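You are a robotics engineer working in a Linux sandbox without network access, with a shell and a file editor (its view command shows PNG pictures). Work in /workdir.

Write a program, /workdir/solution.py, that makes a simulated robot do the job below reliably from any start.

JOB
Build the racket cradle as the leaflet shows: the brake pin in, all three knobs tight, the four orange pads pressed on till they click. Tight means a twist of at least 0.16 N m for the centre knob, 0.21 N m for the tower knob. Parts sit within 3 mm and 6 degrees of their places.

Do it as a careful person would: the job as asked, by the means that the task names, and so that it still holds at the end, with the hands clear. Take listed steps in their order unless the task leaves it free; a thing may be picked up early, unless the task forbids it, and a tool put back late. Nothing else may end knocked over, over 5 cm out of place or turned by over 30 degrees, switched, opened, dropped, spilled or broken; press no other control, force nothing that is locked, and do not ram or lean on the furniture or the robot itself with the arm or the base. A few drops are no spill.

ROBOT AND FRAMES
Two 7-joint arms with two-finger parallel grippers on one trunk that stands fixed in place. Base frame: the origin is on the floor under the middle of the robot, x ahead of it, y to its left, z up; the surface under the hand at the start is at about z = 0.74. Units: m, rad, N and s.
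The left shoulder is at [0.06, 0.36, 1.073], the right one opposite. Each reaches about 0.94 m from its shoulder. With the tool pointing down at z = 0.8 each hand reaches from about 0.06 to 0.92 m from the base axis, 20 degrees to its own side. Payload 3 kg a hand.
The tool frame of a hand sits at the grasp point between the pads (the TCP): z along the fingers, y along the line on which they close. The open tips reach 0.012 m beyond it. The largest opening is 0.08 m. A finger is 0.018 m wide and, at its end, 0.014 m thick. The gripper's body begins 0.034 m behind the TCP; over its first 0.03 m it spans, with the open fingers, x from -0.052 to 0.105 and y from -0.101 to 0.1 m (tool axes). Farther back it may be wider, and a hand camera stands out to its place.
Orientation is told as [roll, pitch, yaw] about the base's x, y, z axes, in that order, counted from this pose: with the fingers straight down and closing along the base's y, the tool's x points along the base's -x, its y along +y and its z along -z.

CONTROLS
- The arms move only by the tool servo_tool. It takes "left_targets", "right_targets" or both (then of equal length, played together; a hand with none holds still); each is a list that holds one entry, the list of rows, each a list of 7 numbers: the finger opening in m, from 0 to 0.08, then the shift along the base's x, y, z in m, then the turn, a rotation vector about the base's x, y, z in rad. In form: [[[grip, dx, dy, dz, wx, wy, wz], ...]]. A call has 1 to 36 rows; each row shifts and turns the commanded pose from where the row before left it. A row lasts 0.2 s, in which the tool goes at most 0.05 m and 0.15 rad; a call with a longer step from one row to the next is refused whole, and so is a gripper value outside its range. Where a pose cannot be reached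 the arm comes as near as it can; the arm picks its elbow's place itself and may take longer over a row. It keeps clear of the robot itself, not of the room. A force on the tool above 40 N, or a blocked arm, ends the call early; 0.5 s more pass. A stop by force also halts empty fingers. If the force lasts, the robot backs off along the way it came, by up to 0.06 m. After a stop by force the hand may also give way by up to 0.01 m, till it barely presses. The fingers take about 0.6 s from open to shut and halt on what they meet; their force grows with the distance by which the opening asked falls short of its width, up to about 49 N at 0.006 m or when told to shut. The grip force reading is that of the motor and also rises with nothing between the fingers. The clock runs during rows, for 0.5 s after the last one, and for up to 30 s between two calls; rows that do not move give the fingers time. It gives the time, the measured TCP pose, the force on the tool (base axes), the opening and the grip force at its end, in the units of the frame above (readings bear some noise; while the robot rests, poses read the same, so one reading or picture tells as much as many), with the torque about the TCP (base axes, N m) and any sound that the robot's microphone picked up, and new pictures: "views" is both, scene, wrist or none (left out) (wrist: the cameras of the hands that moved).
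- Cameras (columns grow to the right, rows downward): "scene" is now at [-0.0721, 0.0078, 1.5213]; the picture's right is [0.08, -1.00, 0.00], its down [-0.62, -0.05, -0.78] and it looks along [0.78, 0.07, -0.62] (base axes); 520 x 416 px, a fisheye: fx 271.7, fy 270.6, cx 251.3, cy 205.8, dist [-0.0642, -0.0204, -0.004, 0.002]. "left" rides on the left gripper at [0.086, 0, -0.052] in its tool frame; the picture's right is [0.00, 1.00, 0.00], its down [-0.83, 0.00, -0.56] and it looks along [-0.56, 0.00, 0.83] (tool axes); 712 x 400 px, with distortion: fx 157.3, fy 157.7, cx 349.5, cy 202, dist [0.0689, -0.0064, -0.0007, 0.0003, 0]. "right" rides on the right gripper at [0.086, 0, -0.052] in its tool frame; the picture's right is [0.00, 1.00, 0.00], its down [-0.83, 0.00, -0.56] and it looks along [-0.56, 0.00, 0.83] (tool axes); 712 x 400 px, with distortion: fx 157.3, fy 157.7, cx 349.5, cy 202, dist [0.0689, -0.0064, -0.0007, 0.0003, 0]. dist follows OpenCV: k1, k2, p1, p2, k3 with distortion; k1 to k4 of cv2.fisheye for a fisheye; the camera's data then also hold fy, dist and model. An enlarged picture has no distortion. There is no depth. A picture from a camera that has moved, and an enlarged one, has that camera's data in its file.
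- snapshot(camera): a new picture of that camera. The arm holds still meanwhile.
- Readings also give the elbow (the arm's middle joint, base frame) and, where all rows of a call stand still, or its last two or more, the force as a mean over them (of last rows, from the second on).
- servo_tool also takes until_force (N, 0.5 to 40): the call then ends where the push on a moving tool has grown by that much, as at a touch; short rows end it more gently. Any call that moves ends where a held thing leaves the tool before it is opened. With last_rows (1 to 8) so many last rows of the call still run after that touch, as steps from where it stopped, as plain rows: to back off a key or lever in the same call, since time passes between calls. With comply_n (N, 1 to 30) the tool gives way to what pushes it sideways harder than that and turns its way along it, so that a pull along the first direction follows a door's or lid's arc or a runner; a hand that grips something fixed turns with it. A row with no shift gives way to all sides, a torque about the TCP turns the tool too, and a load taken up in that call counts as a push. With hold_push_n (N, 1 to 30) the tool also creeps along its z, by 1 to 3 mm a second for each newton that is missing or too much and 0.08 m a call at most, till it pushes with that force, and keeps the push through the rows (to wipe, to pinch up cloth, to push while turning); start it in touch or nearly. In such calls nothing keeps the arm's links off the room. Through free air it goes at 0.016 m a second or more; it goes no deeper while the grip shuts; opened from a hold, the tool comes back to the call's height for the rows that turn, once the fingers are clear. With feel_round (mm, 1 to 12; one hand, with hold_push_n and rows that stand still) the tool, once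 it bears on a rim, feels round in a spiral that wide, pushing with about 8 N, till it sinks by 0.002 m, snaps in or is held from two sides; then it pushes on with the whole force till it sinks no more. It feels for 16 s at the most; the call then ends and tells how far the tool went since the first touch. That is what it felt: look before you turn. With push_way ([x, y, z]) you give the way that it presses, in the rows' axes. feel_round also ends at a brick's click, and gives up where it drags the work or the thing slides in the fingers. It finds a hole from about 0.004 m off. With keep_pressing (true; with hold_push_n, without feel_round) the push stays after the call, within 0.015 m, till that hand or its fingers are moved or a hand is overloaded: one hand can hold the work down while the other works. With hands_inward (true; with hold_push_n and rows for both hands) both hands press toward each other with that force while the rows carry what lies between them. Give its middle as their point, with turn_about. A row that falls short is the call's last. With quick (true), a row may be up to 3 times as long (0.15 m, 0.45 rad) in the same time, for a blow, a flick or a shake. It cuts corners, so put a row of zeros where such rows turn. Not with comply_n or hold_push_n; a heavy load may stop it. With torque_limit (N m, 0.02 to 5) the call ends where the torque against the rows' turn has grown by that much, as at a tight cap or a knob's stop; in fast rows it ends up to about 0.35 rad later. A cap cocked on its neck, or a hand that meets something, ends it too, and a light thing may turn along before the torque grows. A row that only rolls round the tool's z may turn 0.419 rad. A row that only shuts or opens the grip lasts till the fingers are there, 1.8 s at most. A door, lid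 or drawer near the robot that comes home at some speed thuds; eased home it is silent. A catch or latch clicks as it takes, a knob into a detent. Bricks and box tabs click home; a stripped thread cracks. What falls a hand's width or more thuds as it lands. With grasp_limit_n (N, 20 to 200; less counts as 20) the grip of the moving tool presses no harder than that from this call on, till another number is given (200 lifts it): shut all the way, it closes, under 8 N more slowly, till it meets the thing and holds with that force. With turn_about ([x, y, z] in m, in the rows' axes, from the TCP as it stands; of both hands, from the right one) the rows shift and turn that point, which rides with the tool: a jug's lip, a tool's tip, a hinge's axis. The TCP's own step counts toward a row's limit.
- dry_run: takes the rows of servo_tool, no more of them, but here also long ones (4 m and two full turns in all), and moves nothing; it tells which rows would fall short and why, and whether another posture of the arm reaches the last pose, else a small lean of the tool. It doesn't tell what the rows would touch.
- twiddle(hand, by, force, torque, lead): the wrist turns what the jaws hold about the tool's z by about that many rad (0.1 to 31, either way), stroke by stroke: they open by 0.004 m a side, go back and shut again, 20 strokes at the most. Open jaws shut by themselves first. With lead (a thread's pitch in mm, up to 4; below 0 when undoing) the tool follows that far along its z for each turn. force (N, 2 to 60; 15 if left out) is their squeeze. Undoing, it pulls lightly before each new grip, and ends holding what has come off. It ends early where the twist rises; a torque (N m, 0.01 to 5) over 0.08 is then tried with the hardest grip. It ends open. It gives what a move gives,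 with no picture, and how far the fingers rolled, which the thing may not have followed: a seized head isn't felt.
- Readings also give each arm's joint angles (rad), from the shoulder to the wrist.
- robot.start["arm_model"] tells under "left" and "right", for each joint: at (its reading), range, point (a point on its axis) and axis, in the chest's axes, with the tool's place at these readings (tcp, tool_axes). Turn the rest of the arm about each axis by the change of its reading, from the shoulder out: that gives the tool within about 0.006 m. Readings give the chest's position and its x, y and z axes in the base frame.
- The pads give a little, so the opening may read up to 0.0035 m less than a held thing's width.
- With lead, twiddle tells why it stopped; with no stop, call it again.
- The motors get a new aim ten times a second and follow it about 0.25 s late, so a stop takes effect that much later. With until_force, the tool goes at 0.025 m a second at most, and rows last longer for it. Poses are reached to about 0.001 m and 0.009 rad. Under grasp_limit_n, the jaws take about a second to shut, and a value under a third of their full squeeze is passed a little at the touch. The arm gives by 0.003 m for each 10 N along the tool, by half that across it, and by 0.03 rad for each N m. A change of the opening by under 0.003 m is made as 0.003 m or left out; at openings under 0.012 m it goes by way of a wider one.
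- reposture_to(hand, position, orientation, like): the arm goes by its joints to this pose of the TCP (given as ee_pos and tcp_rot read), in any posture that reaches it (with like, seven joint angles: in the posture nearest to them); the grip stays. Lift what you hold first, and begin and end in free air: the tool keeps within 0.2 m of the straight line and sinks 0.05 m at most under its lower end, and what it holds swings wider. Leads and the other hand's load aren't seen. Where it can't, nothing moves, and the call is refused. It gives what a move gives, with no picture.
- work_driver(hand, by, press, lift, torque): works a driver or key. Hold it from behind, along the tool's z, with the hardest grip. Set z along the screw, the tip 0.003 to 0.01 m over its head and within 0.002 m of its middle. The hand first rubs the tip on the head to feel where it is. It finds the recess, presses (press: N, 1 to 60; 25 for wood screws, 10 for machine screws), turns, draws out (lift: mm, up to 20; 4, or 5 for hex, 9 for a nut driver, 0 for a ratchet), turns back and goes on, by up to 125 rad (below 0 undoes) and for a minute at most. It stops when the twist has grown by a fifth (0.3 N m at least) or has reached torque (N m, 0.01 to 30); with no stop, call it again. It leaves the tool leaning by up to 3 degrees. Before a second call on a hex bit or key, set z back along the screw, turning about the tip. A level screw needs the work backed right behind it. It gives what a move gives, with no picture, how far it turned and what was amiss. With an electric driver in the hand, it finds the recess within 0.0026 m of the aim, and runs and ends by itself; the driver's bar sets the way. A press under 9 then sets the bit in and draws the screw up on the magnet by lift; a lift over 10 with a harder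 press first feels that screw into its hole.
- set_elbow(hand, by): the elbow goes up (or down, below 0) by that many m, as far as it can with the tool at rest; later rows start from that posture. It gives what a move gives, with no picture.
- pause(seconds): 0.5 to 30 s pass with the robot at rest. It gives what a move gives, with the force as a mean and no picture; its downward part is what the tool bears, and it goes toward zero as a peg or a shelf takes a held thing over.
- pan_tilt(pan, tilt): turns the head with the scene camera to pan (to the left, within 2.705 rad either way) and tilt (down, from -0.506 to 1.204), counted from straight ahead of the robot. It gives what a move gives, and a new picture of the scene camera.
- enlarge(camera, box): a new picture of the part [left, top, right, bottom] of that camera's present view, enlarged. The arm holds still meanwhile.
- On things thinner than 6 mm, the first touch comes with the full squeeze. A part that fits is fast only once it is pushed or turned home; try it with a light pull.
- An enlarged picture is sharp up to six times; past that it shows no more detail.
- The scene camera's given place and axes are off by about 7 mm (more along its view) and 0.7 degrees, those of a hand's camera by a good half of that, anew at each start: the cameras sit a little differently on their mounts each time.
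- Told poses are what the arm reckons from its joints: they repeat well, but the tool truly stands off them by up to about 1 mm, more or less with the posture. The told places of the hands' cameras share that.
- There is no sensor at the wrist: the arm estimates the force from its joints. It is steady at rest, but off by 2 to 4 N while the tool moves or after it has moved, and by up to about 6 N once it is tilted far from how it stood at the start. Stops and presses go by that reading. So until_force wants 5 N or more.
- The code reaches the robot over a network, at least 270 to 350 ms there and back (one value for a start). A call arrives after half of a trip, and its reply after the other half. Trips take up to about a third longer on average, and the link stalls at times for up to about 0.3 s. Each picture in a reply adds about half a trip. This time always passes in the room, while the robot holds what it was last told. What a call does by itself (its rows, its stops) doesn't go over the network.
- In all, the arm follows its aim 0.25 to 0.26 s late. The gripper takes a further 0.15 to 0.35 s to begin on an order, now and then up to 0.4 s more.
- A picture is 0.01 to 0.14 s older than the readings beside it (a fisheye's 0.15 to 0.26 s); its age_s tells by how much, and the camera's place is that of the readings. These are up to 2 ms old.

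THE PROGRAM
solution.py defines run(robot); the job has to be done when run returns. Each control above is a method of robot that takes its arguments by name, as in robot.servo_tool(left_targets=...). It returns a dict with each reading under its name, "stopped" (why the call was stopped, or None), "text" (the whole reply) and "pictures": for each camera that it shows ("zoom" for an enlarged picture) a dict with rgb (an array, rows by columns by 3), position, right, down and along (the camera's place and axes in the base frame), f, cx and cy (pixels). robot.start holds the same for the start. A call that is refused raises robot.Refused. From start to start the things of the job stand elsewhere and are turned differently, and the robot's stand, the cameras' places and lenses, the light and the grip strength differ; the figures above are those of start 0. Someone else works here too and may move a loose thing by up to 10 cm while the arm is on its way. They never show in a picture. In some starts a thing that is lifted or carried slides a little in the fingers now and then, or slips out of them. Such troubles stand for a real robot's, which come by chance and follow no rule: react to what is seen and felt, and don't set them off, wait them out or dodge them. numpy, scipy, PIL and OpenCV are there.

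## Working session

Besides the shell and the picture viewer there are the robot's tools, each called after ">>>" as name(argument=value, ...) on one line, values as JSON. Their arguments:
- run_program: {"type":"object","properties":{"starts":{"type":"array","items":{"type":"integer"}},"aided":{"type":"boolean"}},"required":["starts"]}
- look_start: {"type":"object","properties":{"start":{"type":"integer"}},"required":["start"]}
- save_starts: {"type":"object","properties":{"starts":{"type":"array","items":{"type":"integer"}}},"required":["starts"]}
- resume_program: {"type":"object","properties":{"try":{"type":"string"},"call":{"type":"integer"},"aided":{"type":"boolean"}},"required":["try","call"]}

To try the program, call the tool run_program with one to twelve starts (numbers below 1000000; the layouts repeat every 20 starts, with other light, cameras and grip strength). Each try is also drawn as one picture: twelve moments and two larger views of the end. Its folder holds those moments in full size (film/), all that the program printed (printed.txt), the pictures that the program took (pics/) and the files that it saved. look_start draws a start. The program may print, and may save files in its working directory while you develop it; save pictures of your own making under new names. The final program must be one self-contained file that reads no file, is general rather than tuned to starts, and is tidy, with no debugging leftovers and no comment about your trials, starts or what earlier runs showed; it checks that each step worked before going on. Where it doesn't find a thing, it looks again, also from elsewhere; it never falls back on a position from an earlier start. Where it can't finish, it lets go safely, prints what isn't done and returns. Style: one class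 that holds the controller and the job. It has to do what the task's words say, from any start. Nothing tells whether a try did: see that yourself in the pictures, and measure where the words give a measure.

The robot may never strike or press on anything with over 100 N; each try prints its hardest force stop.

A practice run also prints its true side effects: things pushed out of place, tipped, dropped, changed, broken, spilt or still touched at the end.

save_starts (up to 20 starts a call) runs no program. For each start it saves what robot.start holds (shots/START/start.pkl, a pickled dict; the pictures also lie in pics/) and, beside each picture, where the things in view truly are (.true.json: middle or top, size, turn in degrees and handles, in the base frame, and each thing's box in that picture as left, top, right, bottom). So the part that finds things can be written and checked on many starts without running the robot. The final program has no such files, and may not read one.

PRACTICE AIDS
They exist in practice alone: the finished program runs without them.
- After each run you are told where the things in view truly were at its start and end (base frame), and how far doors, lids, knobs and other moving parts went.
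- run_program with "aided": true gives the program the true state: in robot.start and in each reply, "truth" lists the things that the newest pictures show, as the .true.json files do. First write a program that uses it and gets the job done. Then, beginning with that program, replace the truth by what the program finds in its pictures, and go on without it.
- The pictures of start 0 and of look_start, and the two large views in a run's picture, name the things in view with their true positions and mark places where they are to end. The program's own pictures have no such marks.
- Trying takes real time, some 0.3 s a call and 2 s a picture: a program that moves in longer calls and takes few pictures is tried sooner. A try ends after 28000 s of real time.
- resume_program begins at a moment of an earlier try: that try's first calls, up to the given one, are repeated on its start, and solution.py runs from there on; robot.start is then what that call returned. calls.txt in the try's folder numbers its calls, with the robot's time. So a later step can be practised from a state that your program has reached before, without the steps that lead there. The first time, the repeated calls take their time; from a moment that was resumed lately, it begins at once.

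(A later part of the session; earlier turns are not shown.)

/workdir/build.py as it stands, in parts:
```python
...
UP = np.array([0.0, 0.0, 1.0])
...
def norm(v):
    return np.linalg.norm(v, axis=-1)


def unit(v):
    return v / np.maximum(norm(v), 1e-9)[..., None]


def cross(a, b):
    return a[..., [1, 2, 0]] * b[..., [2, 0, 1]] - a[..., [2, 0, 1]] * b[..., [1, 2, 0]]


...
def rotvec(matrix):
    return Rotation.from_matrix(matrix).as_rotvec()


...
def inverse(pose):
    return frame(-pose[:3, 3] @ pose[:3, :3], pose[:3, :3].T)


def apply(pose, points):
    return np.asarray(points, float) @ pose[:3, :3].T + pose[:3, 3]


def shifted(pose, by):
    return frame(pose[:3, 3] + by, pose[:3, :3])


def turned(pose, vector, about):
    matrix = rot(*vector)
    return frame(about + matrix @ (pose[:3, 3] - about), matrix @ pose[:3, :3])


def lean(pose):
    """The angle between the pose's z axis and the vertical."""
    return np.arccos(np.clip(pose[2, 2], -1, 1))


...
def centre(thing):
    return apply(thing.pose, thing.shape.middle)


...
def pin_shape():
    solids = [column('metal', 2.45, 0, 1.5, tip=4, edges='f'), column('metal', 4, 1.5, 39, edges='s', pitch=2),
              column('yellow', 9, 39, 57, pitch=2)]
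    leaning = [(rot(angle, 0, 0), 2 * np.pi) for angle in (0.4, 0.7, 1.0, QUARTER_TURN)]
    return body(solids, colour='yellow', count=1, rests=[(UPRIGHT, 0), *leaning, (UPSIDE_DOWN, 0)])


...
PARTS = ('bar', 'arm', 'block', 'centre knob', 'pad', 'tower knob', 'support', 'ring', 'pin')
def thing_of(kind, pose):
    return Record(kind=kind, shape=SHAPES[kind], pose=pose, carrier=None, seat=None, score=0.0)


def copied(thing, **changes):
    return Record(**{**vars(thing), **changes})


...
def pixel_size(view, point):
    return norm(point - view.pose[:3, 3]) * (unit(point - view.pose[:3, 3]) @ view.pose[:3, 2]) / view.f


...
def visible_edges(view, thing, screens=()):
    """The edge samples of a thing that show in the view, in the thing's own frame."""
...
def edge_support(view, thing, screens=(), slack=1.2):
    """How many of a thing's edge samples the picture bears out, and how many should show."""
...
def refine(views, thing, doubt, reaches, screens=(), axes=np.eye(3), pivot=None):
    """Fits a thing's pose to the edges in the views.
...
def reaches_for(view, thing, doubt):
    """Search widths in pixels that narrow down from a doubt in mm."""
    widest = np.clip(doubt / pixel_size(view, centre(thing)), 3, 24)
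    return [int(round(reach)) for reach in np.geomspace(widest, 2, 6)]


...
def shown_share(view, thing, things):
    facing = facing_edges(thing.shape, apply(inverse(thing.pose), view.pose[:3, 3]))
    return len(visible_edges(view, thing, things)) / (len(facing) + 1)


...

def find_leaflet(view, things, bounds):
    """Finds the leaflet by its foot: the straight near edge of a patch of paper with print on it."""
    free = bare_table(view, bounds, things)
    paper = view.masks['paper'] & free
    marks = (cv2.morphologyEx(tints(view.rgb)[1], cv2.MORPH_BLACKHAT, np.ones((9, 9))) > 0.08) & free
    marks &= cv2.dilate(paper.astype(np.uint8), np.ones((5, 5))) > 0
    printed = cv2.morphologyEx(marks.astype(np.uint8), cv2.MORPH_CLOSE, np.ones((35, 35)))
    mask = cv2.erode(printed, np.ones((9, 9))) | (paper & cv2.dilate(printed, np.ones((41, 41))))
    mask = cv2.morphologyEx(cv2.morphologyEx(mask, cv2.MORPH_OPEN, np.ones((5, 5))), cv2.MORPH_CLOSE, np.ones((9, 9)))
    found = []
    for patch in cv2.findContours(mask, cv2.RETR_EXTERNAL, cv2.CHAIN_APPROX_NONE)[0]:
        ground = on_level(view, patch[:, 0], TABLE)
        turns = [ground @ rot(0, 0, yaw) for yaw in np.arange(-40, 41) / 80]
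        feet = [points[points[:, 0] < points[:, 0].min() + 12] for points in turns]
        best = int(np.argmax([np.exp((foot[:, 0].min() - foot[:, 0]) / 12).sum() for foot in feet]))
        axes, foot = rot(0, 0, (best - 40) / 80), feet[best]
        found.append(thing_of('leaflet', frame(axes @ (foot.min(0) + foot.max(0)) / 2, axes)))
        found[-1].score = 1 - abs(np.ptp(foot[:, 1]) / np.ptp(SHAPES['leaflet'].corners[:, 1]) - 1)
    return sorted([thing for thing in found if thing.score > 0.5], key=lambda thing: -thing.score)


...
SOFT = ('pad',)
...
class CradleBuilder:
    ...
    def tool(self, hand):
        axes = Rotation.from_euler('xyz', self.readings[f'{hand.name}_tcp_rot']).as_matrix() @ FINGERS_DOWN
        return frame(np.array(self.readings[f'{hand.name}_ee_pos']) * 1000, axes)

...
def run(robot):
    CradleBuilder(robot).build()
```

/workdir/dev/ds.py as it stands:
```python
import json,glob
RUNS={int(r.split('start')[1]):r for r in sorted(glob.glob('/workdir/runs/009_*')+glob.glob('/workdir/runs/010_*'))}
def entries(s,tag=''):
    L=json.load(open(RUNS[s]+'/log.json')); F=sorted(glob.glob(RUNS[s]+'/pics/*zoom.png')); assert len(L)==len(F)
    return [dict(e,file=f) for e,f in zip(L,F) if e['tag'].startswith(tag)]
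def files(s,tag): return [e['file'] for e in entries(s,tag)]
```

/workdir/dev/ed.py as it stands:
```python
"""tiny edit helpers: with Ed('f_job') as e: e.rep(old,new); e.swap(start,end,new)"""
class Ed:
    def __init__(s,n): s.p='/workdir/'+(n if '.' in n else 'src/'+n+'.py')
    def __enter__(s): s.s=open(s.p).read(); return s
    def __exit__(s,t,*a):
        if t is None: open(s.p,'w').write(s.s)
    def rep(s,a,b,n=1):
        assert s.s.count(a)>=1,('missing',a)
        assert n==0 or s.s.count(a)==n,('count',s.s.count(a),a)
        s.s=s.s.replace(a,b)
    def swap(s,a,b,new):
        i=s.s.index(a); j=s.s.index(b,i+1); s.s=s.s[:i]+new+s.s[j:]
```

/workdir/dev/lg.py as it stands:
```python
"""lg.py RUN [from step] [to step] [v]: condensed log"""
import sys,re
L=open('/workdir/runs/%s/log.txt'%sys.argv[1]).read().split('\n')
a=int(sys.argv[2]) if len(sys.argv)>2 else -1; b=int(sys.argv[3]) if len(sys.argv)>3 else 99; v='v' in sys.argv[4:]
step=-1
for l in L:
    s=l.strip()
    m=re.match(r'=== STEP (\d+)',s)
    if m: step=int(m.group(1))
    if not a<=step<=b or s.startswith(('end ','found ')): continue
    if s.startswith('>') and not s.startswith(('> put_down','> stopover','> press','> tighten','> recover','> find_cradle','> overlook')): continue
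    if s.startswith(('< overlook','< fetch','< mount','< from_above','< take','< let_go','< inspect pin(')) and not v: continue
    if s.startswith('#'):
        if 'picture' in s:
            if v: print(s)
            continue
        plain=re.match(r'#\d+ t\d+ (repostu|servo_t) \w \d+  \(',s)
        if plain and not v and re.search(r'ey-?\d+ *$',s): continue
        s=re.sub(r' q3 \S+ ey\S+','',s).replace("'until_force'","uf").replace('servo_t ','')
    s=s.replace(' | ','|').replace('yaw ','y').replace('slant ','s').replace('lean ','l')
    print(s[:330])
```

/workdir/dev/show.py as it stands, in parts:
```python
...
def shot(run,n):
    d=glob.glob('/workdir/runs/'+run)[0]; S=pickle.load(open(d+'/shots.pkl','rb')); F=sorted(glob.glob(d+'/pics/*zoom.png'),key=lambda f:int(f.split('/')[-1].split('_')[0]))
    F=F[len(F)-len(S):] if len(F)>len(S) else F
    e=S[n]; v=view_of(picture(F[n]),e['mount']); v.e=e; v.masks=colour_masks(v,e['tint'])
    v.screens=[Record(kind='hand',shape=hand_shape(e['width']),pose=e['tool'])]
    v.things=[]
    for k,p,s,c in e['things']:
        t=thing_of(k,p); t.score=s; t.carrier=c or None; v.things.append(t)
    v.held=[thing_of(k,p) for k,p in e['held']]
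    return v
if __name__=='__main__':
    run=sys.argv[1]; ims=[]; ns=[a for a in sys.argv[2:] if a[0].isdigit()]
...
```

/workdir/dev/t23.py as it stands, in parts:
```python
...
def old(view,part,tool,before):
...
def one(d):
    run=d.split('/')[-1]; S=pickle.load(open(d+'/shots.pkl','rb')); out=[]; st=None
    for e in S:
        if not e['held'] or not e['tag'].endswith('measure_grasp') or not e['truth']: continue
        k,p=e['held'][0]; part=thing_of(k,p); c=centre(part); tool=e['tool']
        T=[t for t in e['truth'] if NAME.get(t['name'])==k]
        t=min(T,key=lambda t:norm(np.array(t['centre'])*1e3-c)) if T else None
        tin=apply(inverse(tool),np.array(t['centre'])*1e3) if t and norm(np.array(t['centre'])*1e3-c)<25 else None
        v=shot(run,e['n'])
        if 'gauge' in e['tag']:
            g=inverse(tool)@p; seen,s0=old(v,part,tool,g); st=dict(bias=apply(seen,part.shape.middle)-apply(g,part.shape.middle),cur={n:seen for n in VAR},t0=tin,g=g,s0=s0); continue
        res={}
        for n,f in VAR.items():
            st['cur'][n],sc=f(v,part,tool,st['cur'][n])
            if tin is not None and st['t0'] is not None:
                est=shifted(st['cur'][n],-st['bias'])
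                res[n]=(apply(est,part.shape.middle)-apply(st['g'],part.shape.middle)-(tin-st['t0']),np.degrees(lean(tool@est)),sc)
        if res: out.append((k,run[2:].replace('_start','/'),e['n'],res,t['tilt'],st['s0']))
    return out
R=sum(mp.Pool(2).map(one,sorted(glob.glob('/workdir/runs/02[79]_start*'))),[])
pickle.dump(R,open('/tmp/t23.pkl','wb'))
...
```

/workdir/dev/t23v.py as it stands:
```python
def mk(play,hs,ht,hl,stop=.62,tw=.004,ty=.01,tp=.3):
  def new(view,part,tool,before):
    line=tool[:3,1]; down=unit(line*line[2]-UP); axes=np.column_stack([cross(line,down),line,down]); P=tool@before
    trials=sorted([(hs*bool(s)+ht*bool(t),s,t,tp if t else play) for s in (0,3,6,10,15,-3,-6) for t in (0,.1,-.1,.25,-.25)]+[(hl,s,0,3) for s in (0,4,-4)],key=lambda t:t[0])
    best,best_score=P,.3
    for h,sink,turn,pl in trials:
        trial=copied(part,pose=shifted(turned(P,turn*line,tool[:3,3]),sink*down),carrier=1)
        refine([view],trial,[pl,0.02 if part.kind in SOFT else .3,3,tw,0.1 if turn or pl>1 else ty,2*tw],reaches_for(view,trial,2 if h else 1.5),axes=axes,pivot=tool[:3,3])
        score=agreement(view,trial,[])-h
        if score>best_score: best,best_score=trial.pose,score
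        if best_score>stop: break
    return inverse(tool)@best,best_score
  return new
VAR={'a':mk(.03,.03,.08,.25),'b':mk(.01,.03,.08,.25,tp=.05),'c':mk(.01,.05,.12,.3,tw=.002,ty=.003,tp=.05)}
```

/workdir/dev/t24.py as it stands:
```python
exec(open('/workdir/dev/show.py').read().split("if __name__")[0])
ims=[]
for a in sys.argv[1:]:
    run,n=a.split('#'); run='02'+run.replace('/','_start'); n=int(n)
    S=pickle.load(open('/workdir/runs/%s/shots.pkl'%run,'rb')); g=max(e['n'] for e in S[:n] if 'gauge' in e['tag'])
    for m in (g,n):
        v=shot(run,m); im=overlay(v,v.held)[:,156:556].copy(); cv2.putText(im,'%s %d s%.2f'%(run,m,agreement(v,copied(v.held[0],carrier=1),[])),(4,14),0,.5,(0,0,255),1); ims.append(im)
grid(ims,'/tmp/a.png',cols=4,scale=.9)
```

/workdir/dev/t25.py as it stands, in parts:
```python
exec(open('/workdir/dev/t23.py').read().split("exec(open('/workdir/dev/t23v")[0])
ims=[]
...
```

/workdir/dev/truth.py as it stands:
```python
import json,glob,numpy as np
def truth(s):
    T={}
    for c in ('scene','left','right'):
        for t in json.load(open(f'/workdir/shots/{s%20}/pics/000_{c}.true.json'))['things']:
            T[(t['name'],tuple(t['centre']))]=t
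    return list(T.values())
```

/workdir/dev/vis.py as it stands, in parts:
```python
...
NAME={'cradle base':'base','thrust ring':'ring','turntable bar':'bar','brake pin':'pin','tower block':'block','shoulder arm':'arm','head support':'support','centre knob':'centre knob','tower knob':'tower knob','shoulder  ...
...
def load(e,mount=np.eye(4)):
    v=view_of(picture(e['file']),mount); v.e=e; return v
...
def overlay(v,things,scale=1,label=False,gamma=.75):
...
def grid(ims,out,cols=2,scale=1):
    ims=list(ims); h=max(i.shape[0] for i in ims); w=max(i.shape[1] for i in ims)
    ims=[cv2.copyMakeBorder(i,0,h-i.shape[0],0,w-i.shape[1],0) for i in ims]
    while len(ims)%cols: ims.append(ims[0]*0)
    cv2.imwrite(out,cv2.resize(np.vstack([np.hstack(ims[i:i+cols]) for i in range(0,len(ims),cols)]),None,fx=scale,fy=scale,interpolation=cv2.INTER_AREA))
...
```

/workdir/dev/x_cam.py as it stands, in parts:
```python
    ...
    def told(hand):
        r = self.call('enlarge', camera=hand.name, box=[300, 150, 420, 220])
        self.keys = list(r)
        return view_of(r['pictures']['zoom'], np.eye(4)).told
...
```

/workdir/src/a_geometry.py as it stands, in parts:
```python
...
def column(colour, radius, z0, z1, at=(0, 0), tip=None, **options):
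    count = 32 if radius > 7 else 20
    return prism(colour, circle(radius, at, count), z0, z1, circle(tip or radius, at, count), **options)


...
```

```bash
cd /workdir; export OMP_NUM_THREADS=1 OPENBLAS_NUM_THREADS=1; python - <<'EOF'
exec(open('/workdir/dev/vis.py').read())
np.set_printoptions(suppress=True,linewidth=200)
O=pickle.load(open('runs/032_start26/cam.pkl','rb')) if 'pickle' in dir() else __import__('pickle').load(open('runs/032_start26/cam.pkl','rb'))
N=np.array([86,0,-52.])
for h in ('left','right'):
    R=[o for o in O if o['hand']==h]; C0=inverse(R[0]['last'])@R[0]['cam2']
    A=[];b=[]
    for o in R:
        C=inverse(o['last'])@o['cam2']; A.append(np.c_[o['last'][:3,:3],np.eye(3)]); b.append(o['cam2'][:3,3]-o['last'][:3,3])
    x=np.linalg.lstsq(np.vstack(A),np.concatenate(b),rcond=None)[0]; res=(np.concatenate(b)-np.vstack(A)@x).reshape(-1,3)
    print(h,'fit tool',x[:3].round(2),'base',x[3:].round(2),'res sd',res.std(0).round(2))
    for o,r in list(zip(R,res))[:14:1 if h=='left' else 2]:
        C=inverse(o['last'])@o['cam2']
        print(o['goal'][:2,3],'C',(C[:3,3]-N).round(1),(rotvec(C[:3,:3]@C0[:3,:3].T)*1e3).round(1),'res',r.round(1),'| tool creep',(o['mid']-o['before'])[:3,3].round(1),(o['last']-o['mid'])[:3,3].round(1),'cam creep',(o['cam1']-o['cam'])[:3,3].round(1))
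EOF
```

```text
left fit tool [ 85.22  -0.03 -50.31] base [ 0.45 -1.22 -0.78] res sd [0.14 0.15 0.12]
[450. 350.] C [-1.2 -1.3  2.6] [0. 0. 0.] res [-0.  -0.  -0.1] | tool creep [0.  0.2 0.1] [0. 0. 0.] cam creep [0.1 0.1 0. ]
[450. 350.] C [-2.1  0.   2.4] [-0.6  0.5  1.2] res [0.1 0.1 0.1] | tool creep [0. 0. 0.] [0. 0. 0.] cam creep [-0.1  0.  -0.1]
[450. 350.] C [ 0.2 -0.8  2.4] [-0.5 -0.9 -0.8] res [-0.1  0.   0.1] | tool creep [ 0.1 -0.2 -0.1] [0. 0. 0.] cam creep [0.  0.  0.1]
[450. 350.] C [-0.7 -1.2  2.6] [1.2 0.4 0.3] res [-0.1  0.1 -0.1] | tool creep [ 0.3  0.  -0.5] [0. 0. 0.] cam creep [ 0.1 -0.1  0.1]
[620. 350.] C [-1.3 -1.1  2.7] [-0.6  0.2 -0. ] res [ 0.1  0.2 -0.2] | tool creep [-1.  -0.4  0.2] [0. 0. 0.] cam creep [-0.1  0.1  0. ]
[620. 350.] C [ 0.4 -0.9  2.5] [-0.4 -0.6 -0.7] res [-0.1 -0.2 -0. ] | tool creep [0.  0.  0.1] [0. 0. 0.] cam creep [-0.1  0.1  0. ]
[620. 350.] C [-2.2  0.1  2.2] [ 0.5 -0.1  0.1] res [ 0.1  0.2 -0.1] | tool creep [0.  0.  0.1] [0. 0. 0.] cam creep [0.  0.1 0.1]
[450. 100.] C [-1.2 -1.3  2.4] [ 0.7 -0.9  0. ] res [-0. -0.  0.] | tool creep [0.4 0.1 0.2] [0.  0.  0.1] cam creep [ 0.2  0.3 -0.1]
[450. 100.] C [-2.1  0.2  2.4] [0.5 1.  0.8] res [0.2 0.1 0.1] | tool creep [0.1 0.1 0.1] [0.  0.  0.1] cam creep [-0.1 -0.1  0. ]
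[450. 100.] C [-0.  -0.8  2.4] [-1.2 -0.3 -0. ] res [-0.   0.3  0.1] | tool creep [ 0.  -0.1  0. ] [0. 0. 0.] cam creep [-0.1  0.   0. ]
[450. 100.] C [-1.1 -1.2  2.6] [ 0.   0.6 -0.4] res [0.2 0.  0.1] | tool creep [ 0.1 -0.1  0.1] [0. 0. 0.] cam creep [ 0.  -0.1  0. ]
[620. 100.] C [-1.3 -1.   2.6] [1.2 0.9 1. ] res [ 0.   0.2 -0.1] | tool creep [-0.2  0.  -0.2] [0. 0. 0.] cam creep [-0.2 -0.2 -0.1]
[620. 100.] C [ 0.1 -1.2  2.5] [ 0.4 -1.  -0.4] res [ 0.3 -0.  -0.1] | tool creep [ 0.   0.  -0.1] [0. 0. 0.] cam creep [-0.1  0.   0. ]
[620. 100.] C [-2.3 -0.4  1.9] [-0.5  0.4 -0.1] res [-0.3 -0.2  0.1] | tool creep [-0.1  0.3 -0.5] [0. 0. 0.] cam creep [-0.1  0.   0. ]
right fit tool [ 86.41   0.03 -51.96] base [-0.08  0.17  0.29] res sd [0.12 0.13 0.18]
[ 450. -350.] C [ 0.5  0.1 -0.2] [0. 0. 0.] res [-0.1 -0.1 -0.1] | tool creep [-0.1 -0.3  0.2] [0. 0. 0.] cam creep [-0.1 -0.2  0.1]
[ 450. -350.] C [ 0.1  0.3 -0.3] [0.8 0.  1.1] res [-0.   0.2  0.1] | tool creep [ 0.  -0.2 -0.2] [0. 0. 0.] cam creep [-0.1  0.1  0. ]
[ 620. -350.] C [ 0.5  0.1 -0.1] [0.8 0.7 1. ] res [-0.  -0.1 -0.2] | tool creep [-0.9 -0.3 -0.5] [0. 0. 0.] cam creep [-0.3 -0.2 -0.4]
[ 620. -350.] C [ 0.8  0.  -0.4] [1.2 1.  0.5] res [-0.   0.   0.2] | tool creep [-0.1  0.1 -0.1] [0. 0. 0.] cam creep [-0.1 -0.1  0. ]
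[ 450. -100.] C [ 0.6  0.1 -0.2] [ 0.7 -0.3  0.7] res [ 0.   0.1 -0.1] | tool creep [ 0.  -0.2  0. ] [0. 0. 0.] cam creep [0.  0.  0.1]
[ 450. -100.] C [ 0.1  0.2 -0.3] [-1.1 -0.6  0.2] res [ 0.2 -0.   0.1] | tool creep [-0.1  0.3 -0.1] [0. 0. 0.] cam creep [0. 0. 0.]
[ 620. -100.] C [ 0.4  0.1 -0.2] [-1.2 -1.1  0.2] res [-0.  -0.2 -0.1] | tool creep [ 0.  -0.1 -0.1] [0. 0. 0.] cam creep [0.  0.1 0. ]
```

```bash
cd /workdir; export OMP_NUM_THREADS=1 OPENBLAS_NUM_THREADS=1
python - <<'EOF'
exec(open('/workdir/dev/ed.py').read())
with Ed('dev/t23.py') as e:
    e.rep("        v=shot(run,e['n'])\n","        v=shot(run,e['n']); real=tool; tool=v.told@inverse(CAM[e['hand']]); v.screens[0].pose=tool\n")
    e.rep("out=[]; st=None\n","out=[]; st=None; CAM={h.name:h.camera for h in pickle.load(open(sorted(glob.glob(d+'/state_*.pkl'))[0],'rb'))['hands']}\n")
    e.rep("g=inverse(tool)@p; seen","g=inverse(real)@p; seen")
EOF
sed -i "s/^VAR=.*/VAR={'old':old,'a':mk(.03,.03,.08,.25),'c':mk(.01,.05,.12,.3,tw=.002,ty=.003,tp=.05)}/" dev/t23v.py; python dev/t23.py
```

```text
== old
bar          n18 rms [0.59 0.74 0.41] 
arm          n36 rms [0.71 0.57 0.54] 
block        n38 rms [1.16 0.59 0.83] 9/26#53[ 5 -2 -4] t1/0
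centre knob  n18 rms [0.63 0.45 0.56] 
pad          n46 rms [1.02 0.48 0.72] 7/11#148[-3 0 1] t1/3
tower knob   n33 rms [0.86 0.55 0.65] 7/13#135[ 2 0 -2] t2/1 7/13#144[ 2 -1 -1] t1/6
support      n42 rms [1.11 0.56 1.19] 7/12#89[2 0 3] t11/2 7/12#91[2 0 5] t14/2 7/12#93[-3 1 -2] t17/17 9/21#88[ 2 -1 0] t2/1 9/26#88[-4 0 -3] t5/7
ring         n18 rms [0.36 0.48 0.52] 
pin          n32 rms [1.24 0.72 1.06] 7/10#36[-4 0 2] t3/1 7/12#35[-3 -1 2] t1/1 7/12#37[-1 0 4] t11/2 9/20#34[0 0 0] t90/85 9/20#40[0 0 0] t4/19 9/24#35[1 1 2] t8/4
== a
bar          n18 rms [0.58 0.71 0.38] 
arm          n36 rms [0.67 0.56 0.53] 
block        n38 rms [0.71 0.52 0.51] 
centre knob  n18 rms [0.44 0.44 0.46] 
pad          n46 rms [0.54 0.48 0.76] 
tower knob   n33 rms [0.78 0.54 0.52] 7/13#144[ 4 -1 -1] t1/1
support      n42 rms [1.16 0.55 1.86] 7/12#89[2 0 4] t11/1 7/12#91[3 0 6] t14/0 7/12#93[4 1 9] t17/2 9/26#88[-3 0 -4] t5/8
ring         n18 rms [0.35 0.47 0.52] 
pin          n32 rms [1.95 0.66 1.43] 9/20#34[-1 0 1] t90/85 9/20#40[ 0 0 -1] t4/19 9/24#35[-10  0  7] t8/14
== c
bar          n18 rms [0.6  0.69 0.4 ] 
arm          n36 rms [0.68 0.56 0.54] 
block        n38 rms [0.69 0.51 0.53] 
centre knob  n18 rms [0.43 0.44 0.43] 
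pad          n46 rms [0.55 0.48 0.71] 
tower knob   n33 rms [0.8  0.52 0.53] 7/13#144[ 4 -1 -1] t1/1
support      n42 rms [1.15 0.53 1.91] 7/12#89[2 0 3] t11/1 7/12#91[3 0 6] t14/1 7/12#93[4 1 9] t17/3 9/26#88[-2 0 -5] t5/8
ring         n18 rms [0.35 0.47 0.52] 
pin          n32 rms [2.14 0.66 1.62] 7/10#36[-1 0 2] t3/4 7/12#43[-2 2 -1] t3/0 9/20#34[-1 0 1] t90/84 9/20#40[ 1 0 -1] t4/19 9/24#35[-12  0  8] t8/14
```

```bash
cd /workdir; export OMP_NUM_THREADS=1 OPENBLAS_NUM_THREADS=1; python dev/t24.py 9/24#35 9/20#40 7/10#36 7/12#37 7/12#43 9/26#88; for r in 029_start24 029_start20; do python dev/lg.py $r 2 2 | cut -c1-170 | grep -v "^< from\|^> find_cr\|^< track" | head -34; done
```

```text
=== STEP 2 pin resume at call 84 cpu 23
#91 t173 r 10 {uf: 7.0} (561.8 -329.9 804.2|y0.8 s11.5) w31.8 F[0, 1, 1] Tz-0.09
#92 t175 r 5 {uf: 7.0} (560.9 -329.7 793.3|y0.8 s11.5) w31.8 F[-1, 0, 0] Tz-0.07
#93 t176 r 1 {'grasp_limit_n': 200} (561.1 -329.7 793.6|y0.8 s11.1) w16.6 F[0, 2, 0] Tz-0.14
< measure_grasp  (591.4 -331.0 753.7|y-90.4 l46.2) in tool [-22.03  -1.63  45.04] [-25.9 -29.   87.2]
< gauge_grasp  bias [ 0.56  0.   -0.45] in tool [-22.59  -1.64  45.49]
#95 t179 r 5 {uf: 14} (560.8 -329.7 808.4|y0.8 s11.0) w16.6 F[1, 1, -2] Tz-0.25
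TRUE block (529, -309, 773) y-91 t0; pin (381, 196, 870) y-160 t8
TRUE pin (392, 143, 853) y-160 t8
< measure_grasp  (391.4 143.5 822.8|y-42.5 l3.7) in tool [-21.13   0.13  46.88] [-24.2 -25.1  85.6]
#102 t189 r 4 {uf: 7.0} (398.1 150.0 856.9|y44.1 s31.6) w16.6 F[-1, 0, 2] Tz0.16
#103 t191 r 20 {uf: 7.0} (398.0 149.8 850.1|y44.1 s31.6) w16.6 F[0, 0, 5] Tz0.18 stopped in row 6 (right hand): TOUCH
#104 t200 r 2 {'hold_push_n': 8, 'feel_round': 4, 'push_way': [0, 0, -1]} (400.7 149.6 815.9|y43.5 s29.8) w16.5 F[0, -1, 4] Tz0.16 stopped in row 2 (right hand): it sank 
< insert pin(397.0 146.3 764.7|y-44.5 l1.9) s0.47
TRUE ring (441, 172, 784) y106 t0; bar (442, 172, 839) y32 t0; pin (394, 143, 792) y-162 t0
< height_over -0.01 pin(392.9 144.9 762.0|y-49.1 l1.1) s0.47
< secure pin(392.9 144.9 762.0|y-49.1 l1.1) s0.47
=== STEP 2 pin resume at call 85 cpu 23
> stopover pin(370.2 -218.9 759.9|y-16.7 l92.9) s0.67 fn
< stopover plan[left c0.95 take(356.2 -265.8 765.2|y-106.7 s0.0) w18 o32 early0.0 seat(333.9 -94.3 749.0|y90.0 l90.0)] cpu 1.3
> put_down pin(370.2 -218.9 759.9|y-16.7 l92.9) s0.67 plan[left c0.95 take(356.2 -265.8 765.2|y-106.7 s0.0) w18 o32 early0.0 seat(333.9 -94.3 749.0|y90.0 l90.0)]
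#95 t193 l 10 {uf: 7.0} (356.4 -266.9 774.7|y-106.7 s0.2) w31.8 F[1, -2, 1] Tz-0.02
#96 t195 l 4 {uf: 7.0} (356.6 -266.8 765.4|y-106.7 s0.2) w31.8 F[0, 0, 0] Tz-0.08
#97 t197 l 1 {'grasp_limit_n': 200} (356.6 -266.9 765.6|y-106.7 s0.1) w16.0 F[0, 0, 0] Tz-0.06
TRUE pin (362, -247, 757) y-17 t91
< measure_grasp  (371.2 -220.6 758.7|y-16.4 l91.4) in tool [48.52  0.68  6.95] [-71.   69.9 -69.7]
< gauge_grasp  bias [-0.5   0.01  0.45] in tool [49.02  0.66  6.51]
#99 t200 l 5 {uf: 14} (356.7 -267.0 780.3|y-106.7 s0.1) w16.0 F[0, 0, 0] Tz0.02
TRUE pin (362, -96, 778) y90 t90
< measure_grasp  (335.1 -95.1 772.6|y88.7 l80.5) in tool [48.28 -0.2  12.5 ] [-64.3  62.2 -73. ]
#104 t208 l 5 {uf: 7.0} (383.6 -93.2 763.1|y1.3 s8.0) w16.0 F[1, -3, 0] Tz-0.01
#105 t210 l 7 {uf: 6} (383.2 -93.1 758.3|y0.7 s8.0) w16.0 F[1, -2, 1] Tz-0.04 stopped in row 6 (left hand): TOUCH
< rearrange  cpu 1.7
TRUE pin (358, -92, 748) y93 t82
#114 t228 l 9 {uf: 7.0} (377.5 -91.7 765.3|y-177.1 s11.8) w32.0 F[1, -1, 1] Tz0.06
#115 t230 l 5 {uf: 7.0} (376.7 -91.7 755.1|y-177.3 s11.2) w32.0 F[1, -2, 1] Tz-0.07
#116 t232 l 1 {'grasp_limit_n': 200} (376.9 -91.7 754.9|y-177.3 s11.1) w16.5 F[0, -2, 1] Tz-0.09
TRUE pin (358, -93, 748) y93 t83
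< measure_grasp  (325.8 -95.2 746.2|y92.7 l87.0) in tool [-48.58   1.13  18.43] [-59.  -58.6  75.8]
< gauge_grasp  bias [-2.36  0.05  1.39] in tool [-46.22   1.08  17.04]
#118 t234 l 5 {uf: 14} (377.0 -91.5 769.7|y-177.3 s11.1) w16.5 F[-1, -2, -1] Tz-0.05
TRUE pin (374, 142, 871) y164 t4
TRUE pin (384, 170, 853) y164 t4
< measure_grasp  (389.2 182.3 825.2|y160.0 l16.9) in tool [-41.19   1.09  30.66] [-46.  -45.7  81.7]
#125 t246 l 3 {uf: 7.0} (382.5 165.2 857.0|y-109.2 s58.9) w16.5 F[2, -2, 4] Tz0.21
#126 t248 l 21 {uf: 7.0} (382.2 164.4 848.4|y-109.2 s58.8) w16.5 F[0, -2, 7] Tz0.10 stopped in row 7 (left hand): TOUCH
#127 t268 l 2 {'hold_push_n': 8, 'feel_round': 4, 'push_way': [0, 0, -1]} (382.0 158.2 815.6|y-109.1 s57.7) w16.5 F[-1, -2, 6] Tz0.02 stopped in row 2 (left hand): it san
< insert pin(384.7 161.4 764.4|y160.5 l1.2) s0.60
TRUE pin (357, 94, 768) y149 t180; ring (436, 152, 784) y-76 t0; bar (437, 152, 839) y-33 t0
< height_over  pin(384.7 162.6 764.4|y160.3 l1.2) s0.60
< height_over  pin(384.7 162.6 764.4|y160.3 l1.2) s0.60
```

View /tmp/a.png

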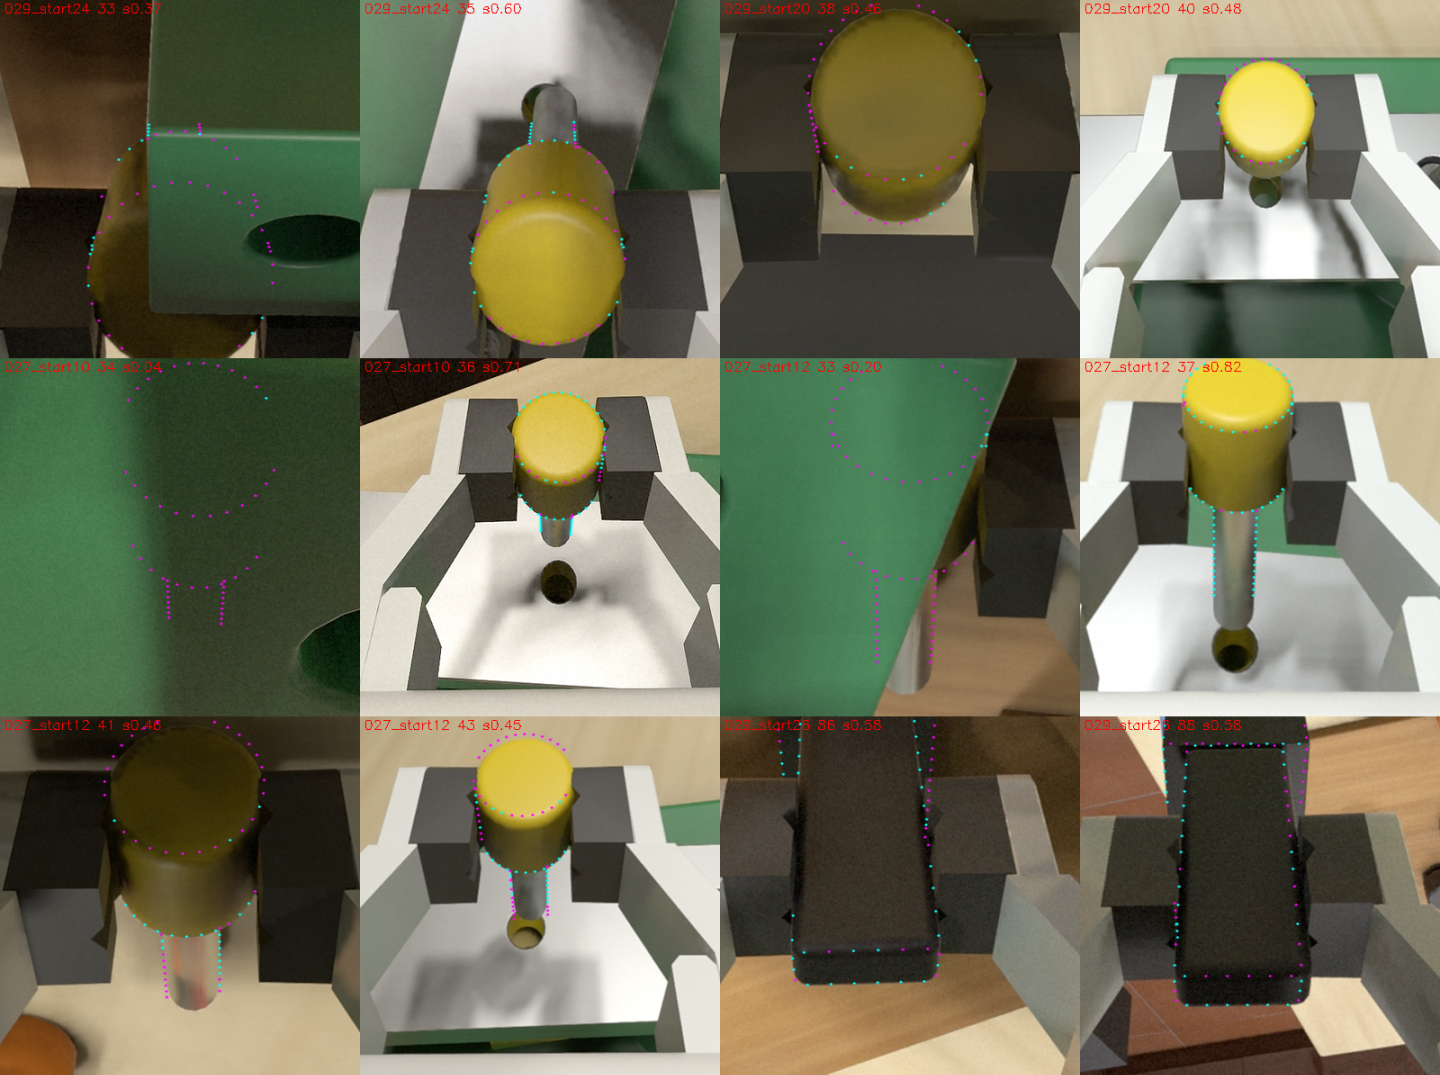

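```bash
cd /workdir; export OMP_NUM_THREADS=1 OPENBLAS_NUM_THREADS=1; sed -n 95,177p src/a_geometry.py; python - <<'EOF'
exec(open('/workdir/dev/ed.py').read())
with Ed('b_models') as e:
    e.rep("column('metal', 4, 1.5, 39, edges='s', pitch=2)","column('metal', 4, 1.5, 39, edges='fs', pitch=2)")
with Ed('dev/t23.py') as e:
    e.rep("            g=inverse(real)@p; seen,s0=old(v,part,tool,g);","            g=inverse(real)@p; seen,s0=old(v,part,tool,g)\n            if shown_share(v,copied(part,pose=tool@g),v.things)<.6*shown_share(v,copied(part,pose=tool@g),[]): seen=g\n           ")
    e.rep("        if res: out.append(","        if k=='pin': cv2.imwrite('/tmp/pin_%s_%d.png'%(run[2:].replace('_start','_'),e['n']),overlay(v,[copied(part,pose=tool@st['cur'][list(VAR)[-1]])],scale=2)[:,400:1000])\n        if res: out.append(")
EOF
python dev/t23.py | grep "==\|pin\|tower"; python - <<'EOF'
exec(open('/workdir/dev/vis.py').read())
grid([cv2.imread('/tmp/pin_%s.png'%a) for a in ('9_20_34','9_20_40','9_24_35','7_10_36')],'/tmp/a.png',cols=4,scale=.62)
EOF
```

```text
    A sample holds its point, its direction, the normals of its two faces and whether these blend.
    """
    count = len(foot)
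    smooth = count > 12
    low = np.c_[foot, np.full(count, z0)]
    high = np.c_[foot if head is None else head, np.full(count, z1)]
    sides = unit(cross(np.roll(low, -1, 0) - low, high - low))
    lines = []
    for ring, cap, letter in ((low, -UP, 'f'), (high, UP, 'h')):
        if letter in edges:
            lines += zip(ring, np.roll(ring, -1, 0), sides, [cap] * count, [0] * count)
    if 's' in edges:
        lines += zip(low, high, sides, np.roll(sides, 1, 0), [smooth] * count)
    samples = [np.r_[a + share * (b - a), unit(b - a), one, other, blend] for a, b, one, other, blend in lines
               for share in shares(norm(b - a) / pitch)]
    rings = [low + share * (high - low) for share in np.linspace(0, 1, int(np.ceil((z1 - z0) / 6)) + 1)]
    skin = [a + share * (b - a) for ring in rings for a, b in zip(ring, np.roll(ring, -1, 0))
            for share in np.arange(0, 1, 5 / max(norm(b - a), 5))]
    return Record(colour=colour, corners=np.r_[low, high], normals=np.r_[sides, [-UP, UP]], skin=np.array(skin),
                  offsets=np.r_[(sides * low).sum(1), -z0, z1], edges=np.reshape(samples, (-1, 13)), smooth=smooth)


def shares(count):
    count = max(1, round(count))
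    return (np.arange(count) + 0.5) / count


def box(colour, x, y, z, **options):
    return prism(colour, np.array([[x[0], y[0]], [x[1], y[0]], [x[1], y[1]], [x[0], y[1]]], float), *z, **options)


def column(colour, radius, z0, z1, at=(0, 0), tip=None, **options):
    count = 32 if radius > 7 else 20
    return prism(colour, circle(radius, at, count), z0, z1, circle(tip or radius, at, count), **options)


def rim(radius, z, at=(0, 0), facing=1, count=20):
    """Edge samples of a hole's mouth or of a ring drawn on a face."""
    angle = np.arange(count) * 2 * np.pi / count
    c, s, zero = np.cos(angle), np.sin(angle), np.zeros(count)
    return np.c_[at[0] + radius * c, at[1] + radius * s, zero + z, -s, c, zero,
                 np.tile(facing * UP, (count, 2)), zero]


def inside(solids, points, margin=0.0):
    result = np.zeros(len(points), bool)
    for solid in solids:
        result |= (points @ solid.normals.T - solid.offsets).max(1) < margin
    return result


def hidden(solids, points, eye, margin=-0.3):
    """Tells which points lie behind one of the solids when seen from the eye."""
    result = np.zeros(len(points), bool)
    for solid in solids:
        room = solid.offsets + margin - points @ solid.normals.T
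        rate = (eye - points) @ solid.normals.T
        way = room / np.where(np.abs(rate) < 1e-9, 1e-9, rate)
        result |= np.where(rate < 0, way, 0).max(1) < np.where(rate >= 0, way, 1).min(1)
    return result


def body(solids, rims=(), colour=None, **facts):
    """Joins solids into one shape, leaving out the edges that are buried or lie flush in a face."""
    edges = np.vstack([np.zeros((0, 13))] + [solid.edges for solid in solids if not solid.smooth])
    one, other = edges[:, 6:9] * 0.2, edges[:, 9:12] * 0.2
    filled = sum(inside(solids, edges[:, :3] + i * one + j * other).astype(int) for i in (-1, 1) for j in (-1, 1))
    square = np.abs((one * other).sum(1)) < 0.01
    edges = np.vstack([edges[~(square & (filled % 2 == 0))], *(s.edges for s in solids if s.smooth), *rims])
    corners = np.vstack([solid.corners for solid in solids])
    skin = np.vstack([solid.skin for solid in solids])
    skin = skin[np.unique(np.round(skin / 2.5), axis=0, return_index=True)[1]]
    middle = (corners.min(0) + corners.max(0)) / 2
    area = max(cv2.contourArea(cv2.convexHull(solid.corners[:, :2].astype(np.float32))) for solid in solids
               if colour in (None, solid.colour)) * (3 if colour == 'blue' else 1)
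    return Record(solids=solids, edges=edges, corners=corners, skin=skin, middle=middle, colour=colour, area=area,
                  radius=norm(corners - middle).max(), **facts)


def centre(thing):
    return apply(thing.pose, thing.shape.middle)

== old
tower knob   n33 rms [0.86 0.55 0.65] 7/13#135[ 2 0 -2] t2/1 7/13#144[ 2 -1 -1] t1/6
pin          n32 rms [1.29 0.72 0.89] 7/12#37[-2 0 3] t11/8 7/12#43[-1 2 -2] t3/2 7/17#35[-5 0 2] t90/91 9/20#40[0 0 0] t4/19 9/24#35[1 1 1] t8/3
== a
tower knob   n33 rms [0.78 0.54 0.52] 7/13#144[ 4 -1 -1] t1/1
pin          n32 rms [2.07 0.66 1.53] 7/12#43[-2 2 -1] t3/2 9/20#40[ 0 0 -1] t4/19 9/24#35[-11  0  8] t8/13
== c
tower knob   n33 rms [0.8  0.52 0.53] 7/13#144[ 4 -1 -1] t1/1
pin          n32 rms [1.94 0.65 1.39] 7/10#36[-1 0 2] t3/4 7/12#43[-1 2 -1] t3/2 9/20#40[ 1 0 -1] t4/19 9/24#35[-10  0  7] t8/14
```

View /tmp/a.png

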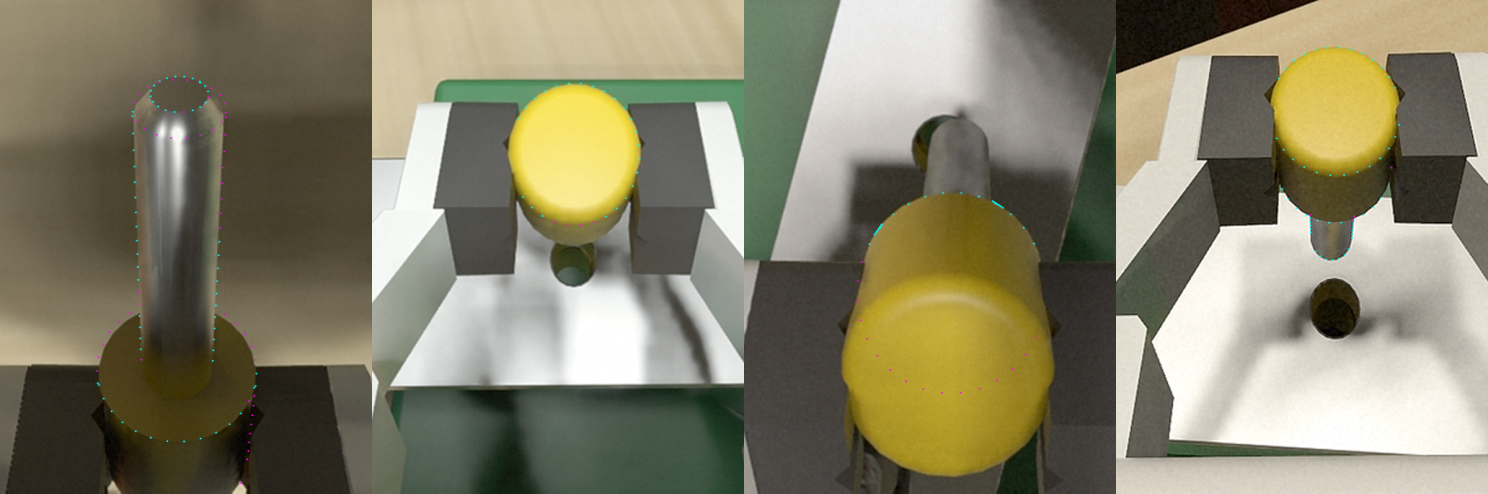

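```bash
cd /workdir; export OMP_NUM_THREADS=1 OPENBLAS_NUM_THREADS=1; python - <<'EOF'
exec(open('/workdir/dev/ed.py').read())
with Ed('d_finding') as e:
    e.rep('''def find_leaflet(view, things, bounds):''','''def fit_held(view, part, tool, things, stiffness):
    """The pose in which a held part appears, or None; it may have slid downward or swung about the line between the pads."""
    line, pivot = tool[:3, 1], tool[:3, 3]
    down, due = unit(line * line[2] - UP), len(visible_edges(view, part))
    trials = [(0.04 * bool(sink) + 0.07 * bool(turn), sink, turn)
              for sink in (0, 3, 6, 10, 15, -3, -6) for turn in (0, 1e-3, 0.12, -0.12, 0.27, -0.27)]
    best, best_score = None, 0.3
    for handicap, sink, turn in sorted(trials):
        trial = copied(part, pose=shifted(turned(part.pose, turn * line, pivot), sink * down))
        doubt = [2, 0.02 if part.kind in SOFT else 0.5, 2, stiffness, 0.1 if turn else stiffness, 2 * stiffness]
        refine([view], trial, doubt, reaches_for(view, trial, 2.2 if handicap else 1.5), things, tool[:3, :3], pivot)
        found, expected = edge_support(view, trial, things, max(1.2, 0.3 / pixel_size(view, centre(trial))))
        score = found / (max(expected, 0.9 * due) + 6) - handicap
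        if score > best_score:
            best, best_score = trial.pose, score
        if best_score > 0.62:
            break
    return best


def find_leaflet(view, things, bounds):''')
EOF
cat > dev/t26.py <<'EOF'
exec(open('/workdir/dev/show.py').read().split("if __name__")[0])
import multiprocessing as mp
def measure(v,h,tool,things,doubt,stiff):
    part=copied(h.part,pose=tool@shifted(h.grasp,h.bias))
    pose=fit_held(v,part,tool,things,stiff)
    if pose is None: return False
    seen=inverse(tool)@pose
    line=tool[:3,1]; down=unit(line*line[2]-UP); axes=tool[:3,:3].T@np.column_stack([cross(line,down),line,down])
    miss=apply(seen@inverse(h.grasp),np.zeros(3)); way=unit(apply(seen,h.part.shape.middle)-h.cam[:3,3])
    wt=way@axes/np.square(doubt)
    h.bias=way*np.clip((wt@(miss@axes)+0.1*way@h.bias)/(wt@(way@axes)+0.1),-5,5)
    h.grasp=shifted(seen,-h.bias); return True
VAR={'a':((.7,.7,.35),.01,(.3,.7,4),.003),'b':((.7,.7,.35),.004,(.3,.7,4),.002)}
def one(d):
    run=d.split('/')[-1]; S=pickle.load(open(d+'/shots.pkl','rb')); out=[]; CAM={h.name:h.camera for h in pickle.load(open(sorted(glob.glob(d+'/state_*.pkl'))[0],'rb'))['hands']}
    for e in S:
        if not e['held'] or not e['tag'].endswith('measure_grasp') or not e['truth']: continue
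        k,p=e['held'][0]; part=thing_of(k,p); part.carrier=1; c=centre(part); real=e['tool']
        T=[t for t in e['truth'] if NAME.get(t['name'])==k]
        t=min(T,key=lambda t:norm(np.array(t['centre'])*1e3-c)) if T else None
        tin=apply(inverse(real),np.array(t['centre'])*1e3) if t and norm(np.array(t['centre'])*1e3-c)<25 else None
        v=shot(run,e['n']); tool=v.told@inverse(CAM[e['hand']]); v.screens[0].pose=tool
        if 'gauge' in e['tag']:
            H={n:Record(part=part,grasp=inverse(real)@p,bias=np.zeros(3),cam=CAM[e['hand']]) for n in VAR}; t0=tin
            for n,h in H.items(): h.ok=measure(v,h,tool,v.things,*VAR[n][:2]); h.g=h.grasp
            continue
        res={}
        for n,h in H.items():
            ok=measure(v,h,tool,[],*VAR[n][2:])
            if tin is not None and t0 is not None: res[n]=(apply(h.grasp,part.shape.middle)-apply(h.g,part.shape.middle)-(tin-t0),np.degrees(lean(tool@h.grasp)),('' if h.ok else 'G')+('' if ok else 'L'))
        if res: out.append((k,run[2:].replace('_start','/'),e['n'],res,t['tilt']))
    return out
R=sum(mp.Pool(2).map(one,sorted(glob.glob('/workdir/runs/02[79]_start*'))),[])
for n in VAR:
    print('==',n)
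    for k in PARTS:
        r=[x for x in R if x[0]==k]; E=np.array([x[3][n][0] for x in r])
        def tl(a): return min(a,180-a)
        print('%-12s n%d G%d L%d rms %s'%(k,len(r),sum('G' in x[3][n][2] for x in r),sum('L' in x[3][n][2] for x in r),np.sqrt((E**2).mean(0)).round(2)),' '.join('%s#%d%s t%d/%.0f%s'%(x[1],x[2],x[3][n][0].round(0).astype(int),x[4],x[3][n][1],x[3][n][2]) for x in r if norm(x[3][n][0])>2.4 or abs(tl(x[4])-tl(x[3][n][1]))>3.5 and k!='block')[:260].replace('  ',' '))
EOF
time python dev/t26.py
```

```text
== a
bar          n18 G0 L0 rms [0.61 0.7  0.43] 
arm          n36 G0 L0 rms [0.68 0.55 0.54] 
block        n38 G1 L1 rms [0.65 0.5  0.52] 
centre knob  n18 G4 L0 rms [0.43 0.45 0.48] 
pad          n46 G4 L4 rms [0.56 0.48 0.71] 
tower knob   n33 G1 L0 rms [0.83 0.52 0.53] 7/13#144[ 4 -1 -1] t1/1G
support      n42 G0 L0 rms [0.87 0.55 1.41] 7/11#82[ 1 0 -3] t0/1 7/12#89[2 0 3] t11/1 7/12#91[ 0 0 -3] t14/14 7/12#93[ 0 1 -3] t17/17 7/15#85[-1 0 -3] t1/0 9/22#87[3 0 4] t1/7 9/26#88[-2 0 -4] t5/6
ring         n18 G0 L0 rms [0.35 0.48 0.52] 
pin          n32 G3 L1 rms [0.9  0.64 0.72] 7/10#36[-1 0 2] t3/4G 7/12#43[-1 2 -1] t3/0 9/20#40[ 1 0 -1] t4/12 9/24#35[3 0 1] t8/8
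== b
bar          n18 G0 L0 rms [0.61 0.69 0.44] 
arm          n36 G0 L0 rms [0.69 0.53 0.55] 
block        n38 G1 L1 rms [0.64 0.5  0.52] 
centre knob  n18 G4 L0 rms [0.43 0.45 0.49] 
pad          n46 G6 L5 rms [0.57 0.48 0.72] 
tower knob   n33 G1 L0 rms [0.83 0.52 0.53] 7/13#144[ 4 -1 -1] t1/1G
support      n42 G0 L0 rms [0.82 0.54 1.28] 7/11#82[ 2 0 -4] t0/0 7/12#89[2 0 3] t11/1 7/12#91[ 0 0 -3] t14/14 7/12#93[ 0 1 -3] t17/17 7/15#85[-2 0 -2] t1/1 9/26#88[-2 0 -4] t5/6
ring         n18 G0 L0 rms [0.35 0.48 0.52] 
pin          n32 G3 L1 rms [0.93 0.64 0.69] 7/10#36[-1 0 2] t3/4G 7/12#43[-1 2 -1] t3/0 9/20#40[ 1 0 -1] t4/12 9/24#35[3 0 1] t8/8
real	1m20.147s
user	2m35.936s
sys	0m0.774s
```

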